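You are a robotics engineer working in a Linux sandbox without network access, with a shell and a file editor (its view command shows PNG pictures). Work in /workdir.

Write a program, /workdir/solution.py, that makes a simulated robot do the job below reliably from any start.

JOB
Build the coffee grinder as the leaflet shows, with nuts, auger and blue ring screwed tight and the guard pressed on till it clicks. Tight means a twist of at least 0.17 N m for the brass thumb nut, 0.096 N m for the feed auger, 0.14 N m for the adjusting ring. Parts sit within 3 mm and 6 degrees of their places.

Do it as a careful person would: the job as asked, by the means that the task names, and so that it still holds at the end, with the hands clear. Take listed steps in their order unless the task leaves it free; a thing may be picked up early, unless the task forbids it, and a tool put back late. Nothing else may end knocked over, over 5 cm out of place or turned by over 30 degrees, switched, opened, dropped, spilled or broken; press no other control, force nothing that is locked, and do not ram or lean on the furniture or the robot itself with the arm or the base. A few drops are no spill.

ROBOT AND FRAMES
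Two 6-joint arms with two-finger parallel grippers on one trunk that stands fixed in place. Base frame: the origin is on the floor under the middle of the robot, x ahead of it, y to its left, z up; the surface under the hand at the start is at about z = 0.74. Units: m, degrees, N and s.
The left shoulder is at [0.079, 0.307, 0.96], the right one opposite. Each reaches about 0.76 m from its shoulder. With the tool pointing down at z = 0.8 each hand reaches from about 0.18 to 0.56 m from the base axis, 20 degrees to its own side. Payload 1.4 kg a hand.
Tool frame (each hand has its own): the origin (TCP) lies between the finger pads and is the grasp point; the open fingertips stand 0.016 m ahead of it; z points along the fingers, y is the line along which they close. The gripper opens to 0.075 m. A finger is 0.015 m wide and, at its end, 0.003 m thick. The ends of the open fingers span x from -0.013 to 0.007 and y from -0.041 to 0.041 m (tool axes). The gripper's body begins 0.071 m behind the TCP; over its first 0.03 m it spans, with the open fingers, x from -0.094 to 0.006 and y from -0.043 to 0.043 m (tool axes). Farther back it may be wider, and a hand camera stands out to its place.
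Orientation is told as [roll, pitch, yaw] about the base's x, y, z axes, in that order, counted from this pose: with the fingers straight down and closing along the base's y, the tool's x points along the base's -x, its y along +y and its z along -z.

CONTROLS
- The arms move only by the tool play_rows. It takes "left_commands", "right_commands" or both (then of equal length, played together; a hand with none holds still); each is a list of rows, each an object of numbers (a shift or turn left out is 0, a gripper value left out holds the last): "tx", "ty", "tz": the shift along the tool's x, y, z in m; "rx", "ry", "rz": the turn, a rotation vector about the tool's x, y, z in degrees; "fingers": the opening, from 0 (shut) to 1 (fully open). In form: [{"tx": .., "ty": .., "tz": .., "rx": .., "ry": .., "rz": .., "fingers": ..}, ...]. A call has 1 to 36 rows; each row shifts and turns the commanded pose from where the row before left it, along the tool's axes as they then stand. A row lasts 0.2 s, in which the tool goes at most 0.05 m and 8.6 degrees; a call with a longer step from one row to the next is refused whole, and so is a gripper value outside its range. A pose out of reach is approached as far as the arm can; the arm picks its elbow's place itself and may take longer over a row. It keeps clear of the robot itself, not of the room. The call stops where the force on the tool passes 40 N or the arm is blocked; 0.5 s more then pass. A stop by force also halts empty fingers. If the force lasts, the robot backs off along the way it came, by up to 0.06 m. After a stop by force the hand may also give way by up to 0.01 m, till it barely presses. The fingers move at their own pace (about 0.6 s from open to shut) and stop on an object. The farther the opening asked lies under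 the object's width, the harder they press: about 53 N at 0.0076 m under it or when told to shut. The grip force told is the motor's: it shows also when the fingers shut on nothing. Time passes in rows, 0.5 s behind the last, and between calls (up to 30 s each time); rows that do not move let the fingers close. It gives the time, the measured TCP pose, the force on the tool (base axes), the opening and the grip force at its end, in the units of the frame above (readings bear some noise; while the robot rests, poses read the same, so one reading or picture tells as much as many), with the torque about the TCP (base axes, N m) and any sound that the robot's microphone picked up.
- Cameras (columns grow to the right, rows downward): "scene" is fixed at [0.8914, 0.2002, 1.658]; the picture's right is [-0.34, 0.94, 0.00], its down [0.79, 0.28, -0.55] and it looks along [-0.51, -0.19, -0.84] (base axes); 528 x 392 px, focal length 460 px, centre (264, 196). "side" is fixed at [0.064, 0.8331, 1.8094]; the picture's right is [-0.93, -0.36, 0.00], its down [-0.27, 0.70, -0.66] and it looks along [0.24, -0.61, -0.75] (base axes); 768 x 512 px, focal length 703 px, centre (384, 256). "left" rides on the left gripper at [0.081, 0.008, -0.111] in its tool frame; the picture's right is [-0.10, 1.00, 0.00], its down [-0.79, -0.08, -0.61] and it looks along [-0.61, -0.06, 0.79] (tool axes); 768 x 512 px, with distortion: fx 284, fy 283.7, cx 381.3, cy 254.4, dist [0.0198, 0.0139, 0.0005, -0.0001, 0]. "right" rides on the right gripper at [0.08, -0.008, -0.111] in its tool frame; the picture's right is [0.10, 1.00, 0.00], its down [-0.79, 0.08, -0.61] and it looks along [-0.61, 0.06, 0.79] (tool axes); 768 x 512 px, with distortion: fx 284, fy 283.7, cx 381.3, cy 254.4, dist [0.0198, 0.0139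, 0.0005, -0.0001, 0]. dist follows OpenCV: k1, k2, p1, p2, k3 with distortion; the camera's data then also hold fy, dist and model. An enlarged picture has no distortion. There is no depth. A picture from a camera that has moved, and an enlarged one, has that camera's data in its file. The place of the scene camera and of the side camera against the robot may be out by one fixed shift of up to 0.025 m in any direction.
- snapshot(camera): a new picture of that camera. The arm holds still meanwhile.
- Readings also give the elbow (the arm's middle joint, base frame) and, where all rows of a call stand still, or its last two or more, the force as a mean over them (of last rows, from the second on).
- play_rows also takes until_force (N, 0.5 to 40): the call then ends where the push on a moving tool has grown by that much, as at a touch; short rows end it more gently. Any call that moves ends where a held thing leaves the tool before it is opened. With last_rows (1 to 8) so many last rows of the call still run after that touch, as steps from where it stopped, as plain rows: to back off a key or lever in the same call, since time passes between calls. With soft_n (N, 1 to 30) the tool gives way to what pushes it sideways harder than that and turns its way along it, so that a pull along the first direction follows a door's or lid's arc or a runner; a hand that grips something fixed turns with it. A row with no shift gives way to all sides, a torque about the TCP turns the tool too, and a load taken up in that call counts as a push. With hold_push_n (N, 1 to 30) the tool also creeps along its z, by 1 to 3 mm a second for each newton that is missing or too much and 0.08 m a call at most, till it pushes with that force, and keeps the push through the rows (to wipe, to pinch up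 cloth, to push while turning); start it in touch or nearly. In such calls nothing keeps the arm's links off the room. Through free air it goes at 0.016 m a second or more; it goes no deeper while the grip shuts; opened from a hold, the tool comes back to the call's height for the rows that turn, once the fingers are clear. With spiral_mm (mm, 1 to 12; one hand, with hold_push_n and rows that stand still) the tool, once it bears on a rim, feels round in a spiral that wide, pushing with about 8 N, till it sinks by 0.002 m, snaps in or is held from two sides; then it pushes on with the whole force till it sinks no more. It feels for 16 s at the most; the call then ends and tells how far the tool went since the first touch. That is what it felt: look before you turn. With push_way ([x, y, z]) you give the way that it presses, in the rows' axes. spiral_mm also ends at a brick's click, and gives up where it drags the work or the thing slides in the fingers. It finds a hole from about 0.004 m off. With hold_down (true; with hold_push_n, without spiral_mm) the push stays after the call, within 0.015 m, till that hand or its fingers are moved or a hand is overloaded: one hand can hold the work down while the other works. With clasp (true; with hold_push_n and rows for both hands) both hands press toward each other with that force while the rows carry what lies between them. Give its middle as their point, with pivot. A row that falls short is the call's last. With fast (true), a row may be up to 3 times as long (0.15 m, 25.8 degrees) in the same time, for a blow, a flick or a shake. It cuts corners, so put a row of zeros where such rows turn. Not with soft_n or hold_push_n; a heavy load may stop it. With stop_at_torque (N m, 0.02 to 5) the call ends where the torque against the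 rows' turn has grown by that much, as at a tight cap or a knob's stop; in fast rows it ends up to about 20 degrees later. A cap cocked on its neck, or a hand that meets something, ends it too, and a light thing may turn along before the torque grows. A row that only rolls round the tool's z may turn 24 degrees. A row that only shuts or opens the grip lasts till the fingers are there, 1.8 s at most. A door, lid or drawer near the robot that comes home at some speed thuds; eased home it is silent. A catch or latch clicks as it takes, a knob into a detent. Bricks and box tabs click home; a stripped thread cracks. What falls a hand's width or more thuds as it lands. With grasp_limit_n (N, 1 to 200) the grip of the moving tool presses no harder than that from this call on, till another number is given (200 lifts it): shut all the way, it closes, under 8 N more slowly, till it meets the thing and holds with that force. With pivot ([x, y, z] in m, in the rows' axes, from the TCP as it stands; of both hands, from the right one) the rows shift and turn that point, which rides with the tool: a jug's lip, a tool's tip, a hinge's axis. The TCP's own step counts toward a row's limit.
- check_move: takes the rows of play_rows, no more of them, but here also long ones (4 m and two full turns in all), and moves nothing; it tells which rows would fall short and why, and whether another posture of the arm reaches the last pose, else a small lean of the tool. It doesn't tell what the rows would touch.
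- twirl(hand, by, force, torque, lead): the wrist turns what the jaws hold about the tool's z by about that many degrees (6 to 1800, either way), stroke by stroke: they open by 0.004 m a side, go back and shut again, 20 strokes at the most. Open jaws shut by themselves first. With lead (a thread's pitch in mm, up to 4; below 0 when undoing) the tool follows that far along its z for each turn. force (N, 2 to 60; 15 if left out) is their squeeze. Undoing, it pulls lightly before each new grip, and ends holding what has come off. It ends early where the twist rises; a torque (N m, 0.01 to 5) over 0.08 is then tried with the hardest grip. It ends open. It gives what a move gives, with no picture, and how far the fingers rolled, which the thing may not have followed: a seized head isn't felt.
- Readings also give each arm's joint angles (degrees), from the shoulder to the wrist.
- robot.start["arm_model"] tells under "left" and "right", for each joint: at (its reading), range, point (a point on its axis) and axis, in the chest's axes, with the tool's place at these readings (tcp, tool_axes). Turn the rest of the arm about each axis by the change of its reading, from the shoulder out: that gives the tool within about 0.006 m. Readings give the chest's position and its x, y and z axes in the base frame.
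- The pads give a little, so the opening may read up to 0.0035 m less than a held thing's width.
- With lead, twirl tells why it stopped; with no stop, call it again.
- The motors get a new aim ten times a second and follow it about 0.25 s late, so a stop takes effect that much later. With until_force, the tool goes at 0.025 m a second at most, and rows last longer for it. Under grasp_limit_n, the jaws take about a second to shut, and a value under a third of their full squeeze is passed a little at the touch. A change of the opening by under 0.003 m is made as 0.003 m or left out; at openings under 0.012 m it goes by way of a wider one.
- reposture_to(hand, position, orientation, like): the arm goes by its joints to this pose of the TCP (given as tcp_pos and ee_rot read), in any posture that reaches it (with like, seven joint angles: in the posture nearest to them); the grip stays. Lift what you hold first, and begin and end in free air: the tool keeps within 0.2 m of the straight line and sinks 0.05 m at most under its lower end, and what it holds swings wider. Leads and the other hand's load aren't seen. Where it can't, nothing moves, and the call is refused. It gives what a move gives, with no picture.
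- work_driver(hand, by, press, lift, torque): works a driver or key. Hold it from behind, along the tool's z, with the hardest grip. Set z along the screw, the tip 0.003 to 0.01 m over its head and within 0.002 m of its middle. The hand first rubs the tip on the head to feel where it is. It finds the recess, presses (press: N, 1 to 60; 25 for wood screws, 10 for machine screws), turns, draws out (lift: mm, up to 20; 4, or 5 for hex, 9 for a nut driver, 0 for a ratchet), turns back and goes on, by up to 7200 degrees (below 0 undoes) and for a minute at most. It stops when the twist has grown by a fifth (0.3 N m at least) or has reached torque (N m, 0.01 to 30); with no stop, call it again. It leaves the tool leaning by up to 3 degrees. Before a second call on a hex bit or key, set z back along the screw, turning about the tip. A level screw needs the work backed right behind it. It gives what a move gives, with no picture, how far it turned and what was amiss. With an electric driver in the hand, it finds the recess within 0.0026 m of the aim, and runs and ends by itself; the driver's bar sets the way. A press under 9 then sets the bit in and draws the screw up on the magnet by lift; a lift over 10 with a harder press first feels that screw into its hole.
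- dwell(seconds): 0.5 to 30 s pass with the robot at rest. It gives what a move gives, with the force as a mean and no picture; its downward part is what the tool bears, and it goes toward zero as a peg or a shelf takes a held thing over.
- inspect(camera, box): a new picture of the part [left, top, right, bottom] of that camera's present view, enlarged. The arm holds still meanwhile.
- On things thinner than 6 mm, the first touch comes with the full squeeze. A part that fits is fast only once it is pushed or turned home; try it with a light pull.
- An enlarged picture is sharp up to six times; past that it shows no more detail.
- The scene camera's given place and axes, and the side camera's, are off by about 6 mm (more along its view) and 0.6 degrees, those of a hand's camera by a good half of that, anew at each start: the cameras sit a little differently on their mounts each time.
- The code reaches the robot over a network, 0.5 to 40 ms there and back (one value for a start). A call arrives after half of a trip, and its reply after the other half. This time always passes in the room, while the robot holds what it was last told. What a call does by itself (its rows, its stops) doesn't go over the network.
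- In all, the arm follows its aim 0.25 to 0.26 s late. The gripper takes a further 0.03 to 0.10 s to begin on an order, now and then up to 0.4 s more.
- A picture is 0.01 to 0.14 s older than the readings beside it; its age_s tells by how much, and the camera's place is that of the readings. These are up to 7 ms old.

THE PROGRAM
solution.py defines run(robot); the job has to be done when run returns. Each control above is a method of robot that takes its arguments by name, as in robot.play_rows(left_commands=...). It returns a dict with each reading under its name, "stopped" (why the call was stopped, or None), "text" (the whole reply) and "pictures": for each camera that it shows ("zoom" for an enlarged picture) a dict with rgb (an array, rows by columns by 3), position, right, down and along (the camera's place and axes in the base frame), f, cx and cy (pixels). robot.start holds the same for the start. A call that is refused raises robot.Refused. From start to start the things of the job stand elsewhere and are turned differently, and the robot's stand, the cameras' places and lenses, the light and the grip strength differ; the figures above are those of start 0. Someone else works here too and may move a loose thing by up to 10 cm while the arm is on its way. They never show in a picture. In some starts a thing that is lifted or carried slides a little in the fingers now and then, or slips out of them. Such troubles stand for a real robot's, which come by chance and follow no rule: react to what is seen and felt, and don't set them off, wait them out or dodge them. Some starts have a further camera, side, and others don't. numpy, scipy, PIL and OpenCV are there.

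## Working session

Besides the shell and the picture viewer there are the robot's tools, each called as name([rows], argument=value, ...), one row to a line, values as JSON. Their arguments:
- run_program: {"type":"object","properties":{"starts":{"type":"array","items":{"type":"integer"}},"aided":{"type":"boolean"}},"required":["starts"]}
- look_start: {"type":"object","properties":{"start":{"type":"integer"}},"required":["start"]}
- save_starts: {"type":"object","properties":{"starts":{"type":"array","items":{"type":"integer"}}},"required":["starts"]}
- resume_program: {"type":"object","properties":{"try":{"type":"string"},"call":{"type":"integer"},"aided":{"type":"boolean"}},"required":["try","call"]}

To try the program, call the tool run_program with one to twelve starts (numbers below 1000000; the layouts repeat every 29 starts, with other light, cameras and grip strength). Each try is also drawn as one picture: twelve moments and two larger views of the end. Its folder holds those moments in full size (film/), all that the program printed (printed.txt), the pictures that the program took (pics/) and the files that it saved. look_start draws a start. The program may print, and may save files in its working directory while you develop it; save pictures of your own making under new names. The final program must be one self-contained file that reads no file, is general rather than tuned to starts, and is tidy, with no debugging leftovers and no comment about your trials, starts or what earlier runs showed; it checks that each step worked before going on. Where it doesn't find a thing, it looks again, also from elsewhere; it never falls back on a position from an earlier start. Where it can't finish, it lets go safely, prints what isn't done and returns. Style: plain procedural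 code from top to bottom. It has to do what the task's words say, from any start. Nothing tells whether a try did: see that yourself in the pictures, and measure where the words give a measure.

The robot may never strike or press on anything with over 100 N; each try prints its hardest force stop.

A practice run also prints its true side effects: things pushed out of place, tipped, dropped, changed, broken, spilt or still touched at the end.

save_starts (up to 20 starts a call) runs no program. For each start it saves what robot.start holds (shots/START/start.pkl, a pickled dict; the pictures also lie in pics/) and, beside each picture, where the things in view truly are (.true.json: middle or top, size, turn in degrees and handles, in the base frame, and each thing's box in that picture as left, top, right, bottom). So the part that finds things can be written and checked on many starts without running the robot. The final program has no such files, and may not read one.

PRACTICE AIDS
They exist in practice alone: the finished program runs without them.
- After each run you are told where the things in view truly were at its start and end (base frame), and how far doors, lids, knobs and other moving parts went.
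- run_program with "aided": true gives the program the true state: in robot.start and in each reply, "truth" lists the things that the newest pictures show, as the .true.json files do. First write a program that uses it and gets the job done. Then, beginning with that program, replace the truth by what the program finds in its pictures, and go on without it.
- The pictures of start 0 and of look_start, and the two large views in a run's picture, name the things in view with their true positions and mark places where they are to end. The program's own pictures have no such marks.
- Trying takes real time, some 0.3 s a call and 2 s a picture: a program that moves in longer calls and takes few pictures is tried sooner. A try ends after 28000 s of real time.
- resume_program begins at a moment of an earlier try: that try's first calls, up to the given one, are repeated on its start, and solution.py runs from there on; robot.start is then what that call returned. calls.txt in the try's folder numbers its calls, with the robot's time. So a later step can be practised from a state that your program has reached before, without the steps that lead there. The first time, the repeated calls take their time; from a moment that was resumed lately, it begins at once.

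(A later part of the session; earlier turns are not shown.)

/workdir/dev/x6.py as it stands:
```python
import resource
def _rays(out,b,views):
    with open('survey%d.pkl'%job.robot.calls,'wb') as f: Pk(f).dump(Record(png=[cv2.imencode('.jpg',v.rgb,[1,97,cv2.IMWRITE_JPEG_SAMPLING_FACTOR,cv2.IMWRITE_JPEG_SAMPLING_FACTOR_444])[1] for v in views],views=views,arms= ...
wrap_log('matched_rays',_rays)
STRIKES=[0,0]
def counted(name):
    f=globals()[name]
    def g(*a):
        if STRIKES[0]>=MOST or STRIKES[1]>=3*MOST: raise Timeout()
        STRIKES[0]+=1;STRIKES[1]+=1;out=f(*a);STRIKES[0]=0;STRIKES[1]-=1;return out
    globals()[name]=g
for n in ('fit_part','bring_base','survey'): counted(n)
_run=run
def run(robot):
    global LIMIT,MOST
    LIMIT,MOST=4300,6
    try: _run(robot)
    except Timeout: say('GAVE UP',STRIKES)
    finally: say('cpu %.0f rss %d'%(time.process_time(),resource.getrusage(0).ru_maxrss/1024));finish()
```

```bash
cd /workdir/dev; grep -n "recognise" mock.py devkit.py; sed -n 120,170p devkit.py
```

```text
mock.py:73:def recognise(item,views): item.score=0.6;return 0.6
    return '| TRUE %s z %.0f-%.0f tilt %s yaw %.0f'%(mm(c[:2]),*(np.array(t['foot_top_z'])-TABLE)/MM,t['tilt'],wrap((t['yaw']-B[0]['yaw'])*DEG)/DEG)
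def _follow(out,b,arm,path,*a,**k):
    if 'stop_at_torque' in k: say('  stroke',out,state(arm),'%.0f'%((arm.joints[5]-b)/DEG))
wrap_log('follow',_follow,lambda arm,*a,**k:arm.joints[5])
wrap_log('tighten',lambda out,b,arm,*a:say('  tighten',out,'steps',[(round((m[3]-m[4])[5]/DEG,1),float(m[6][2])) for m in MOVES[b+1:-2]]),lambda *a:len(MOVES))
wrap_log('let_go',lambda out,b,arm,*a:say('  let go at z %.1f'%((out.pose[2,3]-job.base.pose[2,3])/MM),b),lambda arm,*a:state(arm))

def _entered(out,b,arm,n): say('  entered',out,mm((hand_pose(arm)@arm.held.grasp-seat_of(arm.held.kind,n))[:3,3]),'entry',mm(arm.held.kind.entry))
wrap_log('has_entered',_entered)
def _glide(out,b,arm,goal,*a,**k):
    if 'push' in k: e=pose_error(hand_pose(arm),goal);say('  push',k['push'],state(arm),'off',mm(e[:3]),e[3:]/DEG,'z',mm(hand_pose(arm)[2,3]-TABLE))
wrap_log('glide',_glide)
wrap_log('stroke_plan',lambda o,b,item,low: say('screw %s %s run %d lean %d'%(item.kind.name,o.arm.name[0],len(o.poses)*5,180-slant(o.poses[0])/DEG)))
wrap_log('press_plan',lambda o,b,item,*a: say('press %s %s lean %d'%(item.kind.name,o[0].name[0],180-slant(o[1])/DEG)))
wrap_log('base_goal',lambda o,b: say('base %s goal %s'%(mm(job.base.pose[:2,3]),None if o[0] is None else (mm(o[0][:2]),mm(beside_boards(o[0]))))))
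def _sb(out,b): say('study base',mm(job.base.pose[:3,3]),'%.0f'%(heading(job.base.pose[:,0])/DEG),rel(job.base.pose,b));snap('base',2,job.base,job.base.pose,False)
wrap_log('study_base',_sb,lambda:job.base.pose.copy())
wrap_log('search',lambda o,b,k:say('SEARCH',k.name,*['%s %s t%d r%.2f;'%(i.kind.name,np.int32(centre_of(i)/MM),slant(i.pose)/DEG,getattr(i,'rating',0)) for i in loose()]))
wrap_log('fit_part',lambda o,b,kind,n:checkpoint(kind.name+' cpu %.0f'%time.process_time()))
wrap_log('survey',lambda o,b:checkpoint('survey cpu %.0f'%time.process_time()))
wrap_log('bring_base',lambda o,b:checkpoint('base'))
def truth_of(kind): return ['%s t%s'%(mm(t['centre']),t['tilt']) for t in TRUE if t['name']==kind.name]
def _perch(out,b,kind,views):
    say('PERCH',kind.name,'r %.2f sc %.2f n %d'%(out.rating,out.score,out.count),mm(carried(out.pose,kind.middle)),'tilt %.0f'%(slant(out.pose)/DEG),'base',mm(job.base.pose[:3,3]),'views',len(views),'TRUE',truth_of(kind),truth_of(BASE),'cpu %.0f'%(time.process_time()-b))
    keep=RECENT[:];RECENT[:]=views;snap('perch',len(views),thing(kind,out.pose),out.pose);RECENT[:]=keep
wrap_log('best_perch',_perch,lambda *a:time.process_time())
class Timeout(BaseException): pass
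LIMIT=9e9
def traced(name):
    f=globals()[name]
    def g(*a):
        if time.time()-T0>LIMIT: raise Timeout()
        try: return f(*a)
        except Failed as e: say('FAILED',e,'@','<'.join(x.name for x in traceback.extract_tb(e.__traceback__)[::-1] if x.name!='g'));raise
        except Exception: traceback.print_exc(file=LOGF);raise
    globals()[name]=g
for n in ('fit_part','bring_base','survey','recover'): traced(n)
_start_up=start_up
def start_up(robot): _start_up(robot if isinstance(robot,Proxy) else Proxy(robot))
def restore_snap(robot,run,ck,call):
    vars(job).update(vars(thaw(open(f'/workdir/runs/{run}/ck{ck}.pkl','rb'))));job.robot=Proxy(robot,call)
    S=thaw(open(glob.glob(f'/workdir/runs/{run}/ov/%03d_*.pkl'%call)[0],'rb'))
    job.things,job.arms,job.boards,job.base=S.things,S.arms,S.boards,S.base;upgrade();take_readings(robot.start)
```

```bash
cd /workdir/dev; sed -i 's/^def recognise(item,views): /def recognise(item,views,reach): /' mock.py; time (NOCHECK=1 timeout 200 python3 mock.py 13 | tail -5); cd ..; sed -i 's/LIMIT,MOST=4300,6/LIMIT,MOST=4400,6/' dev/x6.py; python3 dev/build.py devkit.py x6.py; cat src/60_look.py
```

```text
13 ['base [464. 116.] goal None'] stagings 8 rows 2536 cpu 82 The grinder is built.


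# ---------------------------------------------------------------- looking

SURVEY = [(0.32, 0.44, 0.93, 10, -5, 0), (0.45, 0.48, 0.92, 75, 10, 0), (0.47, 0.42, 0.93, -20, 15, 14),
          (0.47, 0.32, 0.93, 85, 0, -10), (0.56, 0.30, 0.92, 5, 28, -10), (0.52, 0.13, 0.92, 25, 25, 5),
          (0.45, 0.20, 0.93, -90, 0, 0), (0.42, 0.04, 0.92, -45, 10, 15), (0.38, 0.08, 0.93, 50, 0, 0),
          (0.29, 0.18, 0.91, 15, -18, -10)]


def tour(arm, stray=0.0):
    """Pictures of the arm's half of the table from many sides; stray varies the viewpoints."""
    views = []
    for x, y, z, yaw, lean, roll in SURVEY:
        pose = tool_pose([x, arm.side * y, z], arm.side * yaw * DEG, lean * DEG, arm.side * roll * DEG)
        varied = turned(shifted(pose, job.random.uniform(-stray, stray, 3) * [1, 1, 0]),
                        UP * job.random.uniform(-stray, stray) * 10, pose[:3, 3])
        travel(arm, varied if postures(arm, varied)[1] > 0 else pose, OPEN, pace=2)
        views.append(look(arm))
    park(arm)
    return views


def survey():
    """Finds the arms' true geometry, the boards, the base and the parts."""
    views = [arm.lens for arm in job.arms]
    for arm in job.arms:
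        park(arm)
    for arm in job.arms:
        views += tour(arm)
        seat_camera(arm, [view for view in views if view.arm is arm])
    pairs = matched_rays(views)
    calibrate(views, pairs)
    map_ground(views)
    job.things = [job.base]
    middle = np.mean([board.pose[:3, 3] for board in job.boards], 0)
    find_base(views, [middle + [ahead, 0, 0] for ahead in (-0.03, 0.05, 0.13)], 0.045)
    find_parts(views, LARGE)
    recalibrate(views, pairs)
    job.fittings = [thing(kind, board.pose @ frame(None, np.array([x, y, 8]) * MM))
                    for board, fittings in zip(job.boards, BOARD_FITTINGS) for kind, x, y in fittings]
    find_parts(views, SMALL)
    job.tours += 1
    if job.tours < 3 and np.median([item.rating for item in job.things]) < 0.35:
        raise Failed("the parts aren't seen clearly")


def search(kind):
    """Looks over the table again, from other viewpoints, and finds the base and all loose parts afresh."""
    job.tours += 1
    if job.tours > 12:
        raise Failed("the %s isn't found" % kind.name)
    views = [view for arm in job.arms for view in tour(arm, 0.04)]
    former, job.things = loose(), built()
    find_base(views, [job.base.pose[:3, 3] + [x, y, 0] for x, y in ((0, 0), (-0.06, -0.06), (-0.06, 0.06), (0.06, -0.06), (0.06, 0.06))], 0.05)
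    kinds = LARGE + SMALL
    find_parts(views, sorted(kinds, key=lambda other: other is not kind) if job.tours % 2 else kinds, former)


def ball(centre, radius):
    return centre + unit(np.random.default_rng(0).normal(size=(60, 3))) * radius


def solids_of(items):
    return [solid for item in items for solid in placed(item.kind.solids, item.pose)]


def fine_grains(kind):
    return (2, 1.2, 0.7, 0.45) if kind.radius > 35 * MM else (1.2, 0.7, 0.4, 0.25)


def views_round(point, radius, distance):
    """Enlarged pictures of a place from two sides."""
    arm, views = min(job.arms, key=lambda arm: span(arm, point)), []
    yaws = (np.array([-40, 40]) + job.random.uniform(-12, 12)) * DEG
    for yaw in yaws[::-1] if arm.side * arm.joints[5] < 0 else yaws:
        travel(arm, viewpoint(arm, point, yaw, distance), OPEN, pace=2)
        views.append(look_at(arm, ball(point, radius)))
    return views


def study(item):
    """Looks at a loose part closely, in doubt again and farther round. Tells how well the pictures bear it out."""
    kind, expected = item.kind, item.pose
    for reach in (8 * MM, 22 * MM):
        merit = recognise(item, views_round(centre_of(item), extent(kind) + 8 * MM + reach, 0.06 + 0.8 * kind.radius), reach)
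        if merit > 0.38:
            break
        if merit < 0.25 and reach < 10 * MM:
            item.pose = expected
    return merit


def study_base():
    centre = job.base.pose[:3, 3].copy()
    views = views_round(centre + UP * 30 * MM, 0.13, 0.16)
    find_base(views, [centre], 0.015)
    move_base(fit(BASE.solids, job.base.pose, views, 0.16, (1.2, 0.8), LYING_FLAT, slack=0.7 * MM).pose)


def rest_height(kind, pose):
    """How far a part's lowest point lies over the ground, or over its pegs."""
    points = carried(pose, kind.hull)
    height = np.min(points[:, 2] - ground_height(points))
    return height - 7 * MM * (kind in (WASHER, PADDLE, CONE) and height > 3.5 * MM)


def righted(kind, pose):
    """The nearest pose in which a part stands or lies on flat ground."""
    pose = turned(pose, -unit(cross(UP, pose[:3, 2])) * wrap(slant(pose), np.pi / 2), carried(pose, kind.middle))
    return shifted(pose, -UP * rest_height(kind, pose))


def at_rest(kind, found, views):
    """A fit, or one that rests flat on the ground if the pictures bear that out nearly as well."""
    centre, poses = carried(found.pose, kind.middle), [righted(kind, found.pose)]
    beside = beside_boards(centre)
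    if abs(beside) < 13 * MM:
        sight, lift = np.mean([centre - view.pose[:3, 3] for view in views], 0), carried(poses[0], kind.middle) - centre
        lowest = carried(poses[0], kind.hull)[:, 2].min() - lift[2]
        poses = [shifted(poses[0], sight * (height - lowest) / sight[2] - lift)
                 for height, side in ((TABLE, 1), (BOARD, -1)) if side * beside > -4 * MM]
    flat = best_fit(kind, poses, views, fine_grains(kind), RESTING, slack=0.7 * MM)
    propped = abs(beside) < extent(kind) + 2 * MM and abs(wrap(slant(found.pose), np.pi / 2)) * extent(kind) > 1.5 * MM
    return flat if flat.score > found.score * (0.93 if propped else 0.75) else found


def bore_shade(kind, pose, views):
    """Whether the pictures are dark where the pose puts the mouth of a nut's or an auger's bore, and not on the auger's dome."""
    rings = np.array([level(angle) * radius * MM for radius in (1.2, 2.6, 5.1, 6.2) for angle in SPINS[::3]])
    slips = np.mgrid[-1:2, -1:2, -4:5].reshape(3, -1, 1).T.swapaxes(0, 1) * MM * (kind is AUGER)
    total = 0
    for view in views:
        facing = unit(carried(inverse(pose), view.pose[:3, 3]) - kind.middle)[2]
        pixels = pixels_of(view, carried(pose, slips + rings + UP * kind.height * (facing > 0)))
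        mouth, rim = np.split(np.log(sample(view.rgb, pixels).sum(-1) + 30.0), 2, 1)
        if kind is NUT:
            shade = np.clip(rim.mean() - mouth.mean(), -0.1, 0.9) - 0.22
        else:
            darkness = np.max(np.percentile(rim, 25, 1) - np.percentile(mouth, 75, 1))
            shade = -2 * np.sign(facing) * np.clip(darkness - 0.21, -0.15, 0.3)
        total += shade * max(abs(facing) - 0.25, 0)
    return total


def recognise(item, views, reach):
    """Finds from close pictures where a loose part is and how it lies."""
    kind, centre, grains = SPRING_CLOSE_UP if item.kind is SPRING else item.kind, centre_of(item), fine_grains(item.kind)
    scans = scan(kind, edge_patches(views, centre, extent(kind) + 1.3 * reach, grains[1] * MM), centre, reach)
    poses = [item.pose]
    for tilt in (0, *kind.tilts):
        poses += [pose for _, pose in scans if abs(slant(pose) - tilt * DEG) < DEG][:2 if tilt else 1]
    best = best_fit(kind, poses, views, grains, LYING_ANYHOW, slack=0.7 * MM)
    if best.score < 0.46 and scans:
        wider = best_fit(kind, [pose for _, pose in scans[:16]], views, grains, LYING_ANYHOW, slack=0.7 * MM)
        best = wider if wider.score > best.score + 0.04 else best
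    if item.kind is SPRING and slant(best.pose) > 45 * DEG:
        best = best_fit(kind, [best.pose @ frame(None, UP * coils * 3 * MM) for coils in (0, -1, 1)], views, grains, LYING_ANYHOW, slack=0.7 * MM)
    best = at_rest(kind, best, views)
    if kind in (NUT, AUGER):
        flipped = best.pose @ turned(np.eye(4), [np.pi, 0, 0], UP * kind.hull[:, 2].mean())
        flipped = at_rest(kind, best_fit(kind, [flipped], views, grains, LYING_ANYHOW, slack=0.7 * MM), views)
        best = max(best, flipped, key=lambda guess: guess.score + bore_shade(kind, guess.pose, views))
    item.pose, item.score = shifted(best.pose, UP * max(TABLE - carried(best.pose, kind.hull)[:, 2].min(), 0)), best.score
    return rating(kind, best, views)


def fit_assembly(view, point, cover, skip):
    """Where a picture shows the base with what is built on it."""
    solids = [solid for item in built() if item is not skip for solid in placed(item.kind.solids, item.seat)]
    start = frame(turn(UP * heading(job.base.pose[:, 0])), [*job.base.pose[:2, 3], TABLE])
    spread = (4 * MM, 4 * MM, 1 * MM, 0.3 * DEG, 0.3 * DEG, 2 * DEG)
    near = fit(solids, start, [view], 0.16, (1.2, 0.6), spread, cover, slack=0.01 * MM)
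    if near.score > 0.56:
        return near
    start = slid(solids, start, view, point, 0.12, 14 * MM, cover)
    sight = point - view.pose[:3, 3]
    start = shifted(start, sight * (TABLE - start[2, 3]) / sight[2] * (sight[2] < -0.6 * norm(sight)))
    far = fit(solids, start, [view], 0.16, (1.2, 0.6), spread, cover, slack=0.01 * MM)
    return far if far.score > near.score else near


def align(view, found):
    """Shifts a view so that the assembly, as found in it, comes to lie where it is known to be."""
    change = job.base.pose @ inverse(found.pose)
    view.pose, view.hand = change @ view.pose, change @ view.hand


def views_of_assembly():
    """Steep pictures of all that is built, by both hands, made to agree on it."""
    centre, views = job.base.pose[:3, 3] + UP * 35 * MM, []
    for arm in job.arms:
        for yaw in (35 * DEG, -35 * DEG):
            for pose in list(viewpoints(arm, centre, yaw, (0.14, 0.18), (5, 15, 25, 35, 45)))[:1]:
                travel(arm, pose, OPEN, pace=2)
                view = look_at(arm, ball(centre, 0.12))
                found = fit_assembly(view, centre, (), None)
                if found.score > 0.3:
                    align(view, found) if views else move_base(found.pose)
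                    views.append(view)
        park(arm)
    return views


def relief(cells, step):
    """The height of the ground, or of what is built there, over a grid."""
    heights = np.float32(ground_height(cells))
    points = np.concatenate([carried(item.pose, item.kind.hull) for item in built()])
    np.maximum.at(heights, tuple(np.int32(np.rint((points - cells[0, 0])[:, :2] / step)).T), points[:, 2])
    return cv2.morphologyEx(heights, cv2.MORPH_CLOSE, np.ones((3, 3))) if step < 3.5 * MM else heights


def landing_heights(body, heights, step):
    """For each cell of a relief, how high the middle of a body comes to lie that is let down there."""
    index = np.int32(np.rint(body[:, :2] / step))
    reach = np.abs(index).max()
    underside = np.ones((2 * reach + 1, 2 * reach + 1))
    np.minimum.at(underside, tuple((index + reach).T), body[:, 2])
    return -grey_erosion(-heights, footprint=underside < 1, structure=-underside, mode="nearest")


def perching_turns(kind):
    tilts = {0: (0, 12, 24, 38, 55, 72, 90), 1: (0, 14, 28), 3: (0, 14, 28, 45)}[kind.folds] + (120, 150, 180) * (kind in (NUT, AUGER))
    spins = {0: [0], 1: range(0, 360, 12), 3: range(0, 120, 15)}[kind.folds]
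    return [turn(level(side) * tilt * DEG) @ turn(UP * spin * DEG) for tilt in tilts for spin in spins
            for side in np.linspace(0, 2 * np.pi, int(16 * np.sin(tilt * DEG) ** 0.5) or 1, endpoint=False)]


def perches(kind, views):
    """Lets a part's shape down on the assembly, everywhere and in many tilts. Gives the poses with the best outlines."""
    step, centre = max(1.8 * MM, kind.radius / 12), job.base.pose[:3, 3]
    cells = grid(centre - 0.135, centre + 0.135, step, 0)
    heights, parts = relief(cells, step), edge_patches(views, centre + UP * 35 * MM, 0.19, step / 1.5)
    for part in parts:
        pixels, normals = projected_edges(part, *outline(solids_of(built()), part.pose[:3, 3], 1.5 * part.grain))
        for way, seen in enumerate(part.maps):
            known = np.zeros_like(part.free)
            for pixel in np.int32(np.rint(pixels[np.abs(normals @ level(way * np.pi / 8)[:2]) > 0.85])).tolist():
                cv2.circle(known, pixel, 1, 1, -1)
            seen[known > 0] = np.minimum(seen[known > 0], 0.1)
    body = np.concatenate([grid(-kind.radius * np.ones(2), kind.radius * np.ones(2), step / 2, z).reshape(-1, 3)
                           for z in np.arange(0.5 * MM, kind.height, step / 2)])
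    body, found = body[clearance(kind.solids, body) < -0.3 * MM] - kind.middle, []
    for rotation in perching_turns(kind):
        cells[..., 2] = landing_heights(body @ rotation.T, heights, step)
        for tile in [tile.reshape(-1, 3) for band in np.array_split(cells, 6) for tile in np.array_split(band, 6, 1)]:
            middles = np.concatenate([tile, tile - UP * 3.5 * MM])
            pose = frame(rotation, middles.mean(0) - rotation @ kind.middle)
            scores = sum(outline_scores(kind, pose, part, pixel_moves(part, middles, middles.mean(0))) for part in parts)
            found.append((scores.max() / len(parts), shifted(pose, middles[scores.argmax()] - middles.mean(0))))
    return sorted(found, key=lambda pair: -pair[0])


def best_perch(kind, views):
    """The likeliest pose of a loose part on or beside the assembly."""
    cover, scans, found = solids_of(built()), [], []
    for score, pose in perches(kind, views)[:1500]:
        if len(scans) < 80 and sum(norm((pose - rival)[:3, 3]) < 8 * MM + kind.radius / 3 for _, rival in scans) < 5:
            scans.append((rating(kind, Record(score=score, pose=pose), views), pose))
    for _, pose in sorted(scans, key=lambda pair: -pair[0])[:12]:
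        guess = best_fit(kind, [pose], views, (2, 1.3, 0.8), LYING_ANYHOW, cover, 0.5 * MM)
        sunk = np.mean(clearance(cover, carried(guess.pose, kind.hull)) < -1.5 * MM)
        misses = sum(item.kind is kind and norm((item.pose - guess.pose)[:3, 3]) < 6 * MM for item in job.lost)
        guess.rating = rating(kind, guess, views) - 2 * sunk - 0.08 * misses
        found.append(guess)
    return max(found, key=lambda guess: guess.rating)


def find_perched(kind):
    """A lost part that has come to lie on the assembly or close beside it, or None."""
    views = views_of_assembly()
    found = best_perch(kind, views) if len(views) > 1 else None
    if found is None or found.rating < (0.3 if kind is CHAMBER else 0.4):
        return None
    item = altered(thing(kind, found.pose), score=found.score)
    job.things = [rival for rival in job.things if rival.kind is not kind or rival.seat is not None
                  or norm(centre_of(rival) - centre_of(item)) > 10 * MM] + [item]
    for offset in [(item.pose - seat_of(kind, number))[:3, 3] for number in range(len(kind.seats))]:
        if flat_length(offset) < 2 * MM and abs(offset[2] - kind.entry / 2) < kind.entry / 2 + 2 * MM and slant(item.pose) < 5 * DEG:
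            item.seat = inverse(job.base.pose) @ item.pose
            raise Failed("the %s has come to lie on its place" % kind.name)
    return item


def watch(arm, point):
    """Lets the other hand look on from its own side."""
    watcher = other(arm)
    hand = hand_pose(watcher)
    if angle_between(hand[:3, 2], point - hand[:3, 3]) < 14 * DEG and watcher.opening > 0.07:
        return
    for pose in viewpoints(watcher, point, -watcher.side * 25 * DEG, (0.27, 0.33, 0.4, 0.22, 0.17), (45, 35, 55, 25, 15)):
        if arms_apart(watcher, joint_path(watcher, [pose])[0], true_joints(arm)) > 0.1:
            return travel(watcher, pose, OPEN, polite=False, pace=2)
    park(watcher)


def two_views(arm, point, item):
    """Pictures of a part at the assembly by both hands, made to agree on what else is built."""
    hand = hand_pose(arm)
    cover = [gripper(hand, arm.opening)] + (placed(item.kind.solids, hand @ item.grasp) if arm.held else [])
    views = [look_at(eye, ball(point, max(item.kind.radius + 10 * MM, 55 * MM))) for eye in (arm, other(arm))]
    for view in views:
        found = fit_assembly(view, point, cover, item)
        view.score = found.score
        if view.arm is arm and found.score > 0.33:
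            move_base(found.pose)
        elif found.score > 0.3:
            align(view, found)
    if max(view.score for view in views) < 0.33:
        job.base_lost = True
        raise Failed("the base isn't where it was")
    return views


def sight_held(arm, touched):
    """Finds how a part that hangs over its seat sits in the fingers, and where the seat is.
    It may have slid down on the way, or up where it has touched."""
    item, kind = arm.held, arm.held.kind
    views = two_views(arm, carried(hand_pose(arm) @ item.grasp, -UP * 12 * MM), item)
    to_tool = inverse(views[0].hand)
    local = [altered(view, pose=to_tool @ view.pose, hand=to_tool @ view.hand) for view in views]
    cover = [gripper(np.eye(4), arm.opening)] + placed(solids_of(built()), to_tool)
    spread = (2.5 * MM, 0.6 * MM, 2.5 * MM, 2 * DEG, 6 * DEG, 3 * DEG)
    sight = unit((carried(item.grasp, kind.middle) - arm.mount[:3, 3]) * [1, 0, 1])
    solids = kind.solids
    if kind is GASKET:
        across = frame(turn(UP * (heading(item.grasp[1]) + np.pi / 2)))
        solids = [altered(solid, pose=across, squash=np.clip(arm.opening / arm.width, 0.5, 1)) for solid in solids]
    found = [fit(solids, shifted(item.grasp, shift * MM), local, extent(kind) + kind.height / 2, fine_grains(kind), spread,
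                 cover, 0.15 * MM) for shift in ((0 * UP, -3 * UP) if touched else (0 * UP, 5 * sight, 4 * UP))]
    best = max(found, key=lambda guess: (guess.score - 0.2) * guess.count ** 0.3 * (1.2 if guess is found[0] else 1))
    item.grasp = best.pose
    return best.score


def sight_seated(arm, item, seat, expected, highest):
    """Finds how far over its seat a part stands on its pin, and how clearly the pictures show it there."""
    kind = item.kind
    spin = heading((inverse(seat) @ item.pose)[:, 0]) * bool(kind.folds)
    place = inverse(job.base.pose) @ seat @ frame(turn(UP * spin))
    views = two_views(arm, seat[:3, 3] + kind.middle, item)
    cover = [gripper(hand_pose(arm), arm.opening)] + solids_of(each for each in built() if each is not item)
    spread, found = (0.25 * MM, 0.25 * MM, 1.5 * MM, 1.5 * DEG, 1.5 * DEG, 2 * DEG), []
    for heights in ([expected], np.arange(0, max(highest, 0) + 2.4 * MM, 2.5 * MM)):
        poses = [shifted(job.base.pose @ place, UP * height) for height in heights]
        found.append(best_fit(kind, poses, views, fine_grains(kind)[1:], spread, cover, 0.15 * MM))
    best = found[int(found[1].score > found[0].score + 0.06)]
    item.pose, item.seat = best.pose, inverse(job.base.pose) @ best.pose
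    return item.seat[2, 3] - place[2, 3], best.score
real	1m24.389s
user	1m21.659s
sys	0m2.911s
```

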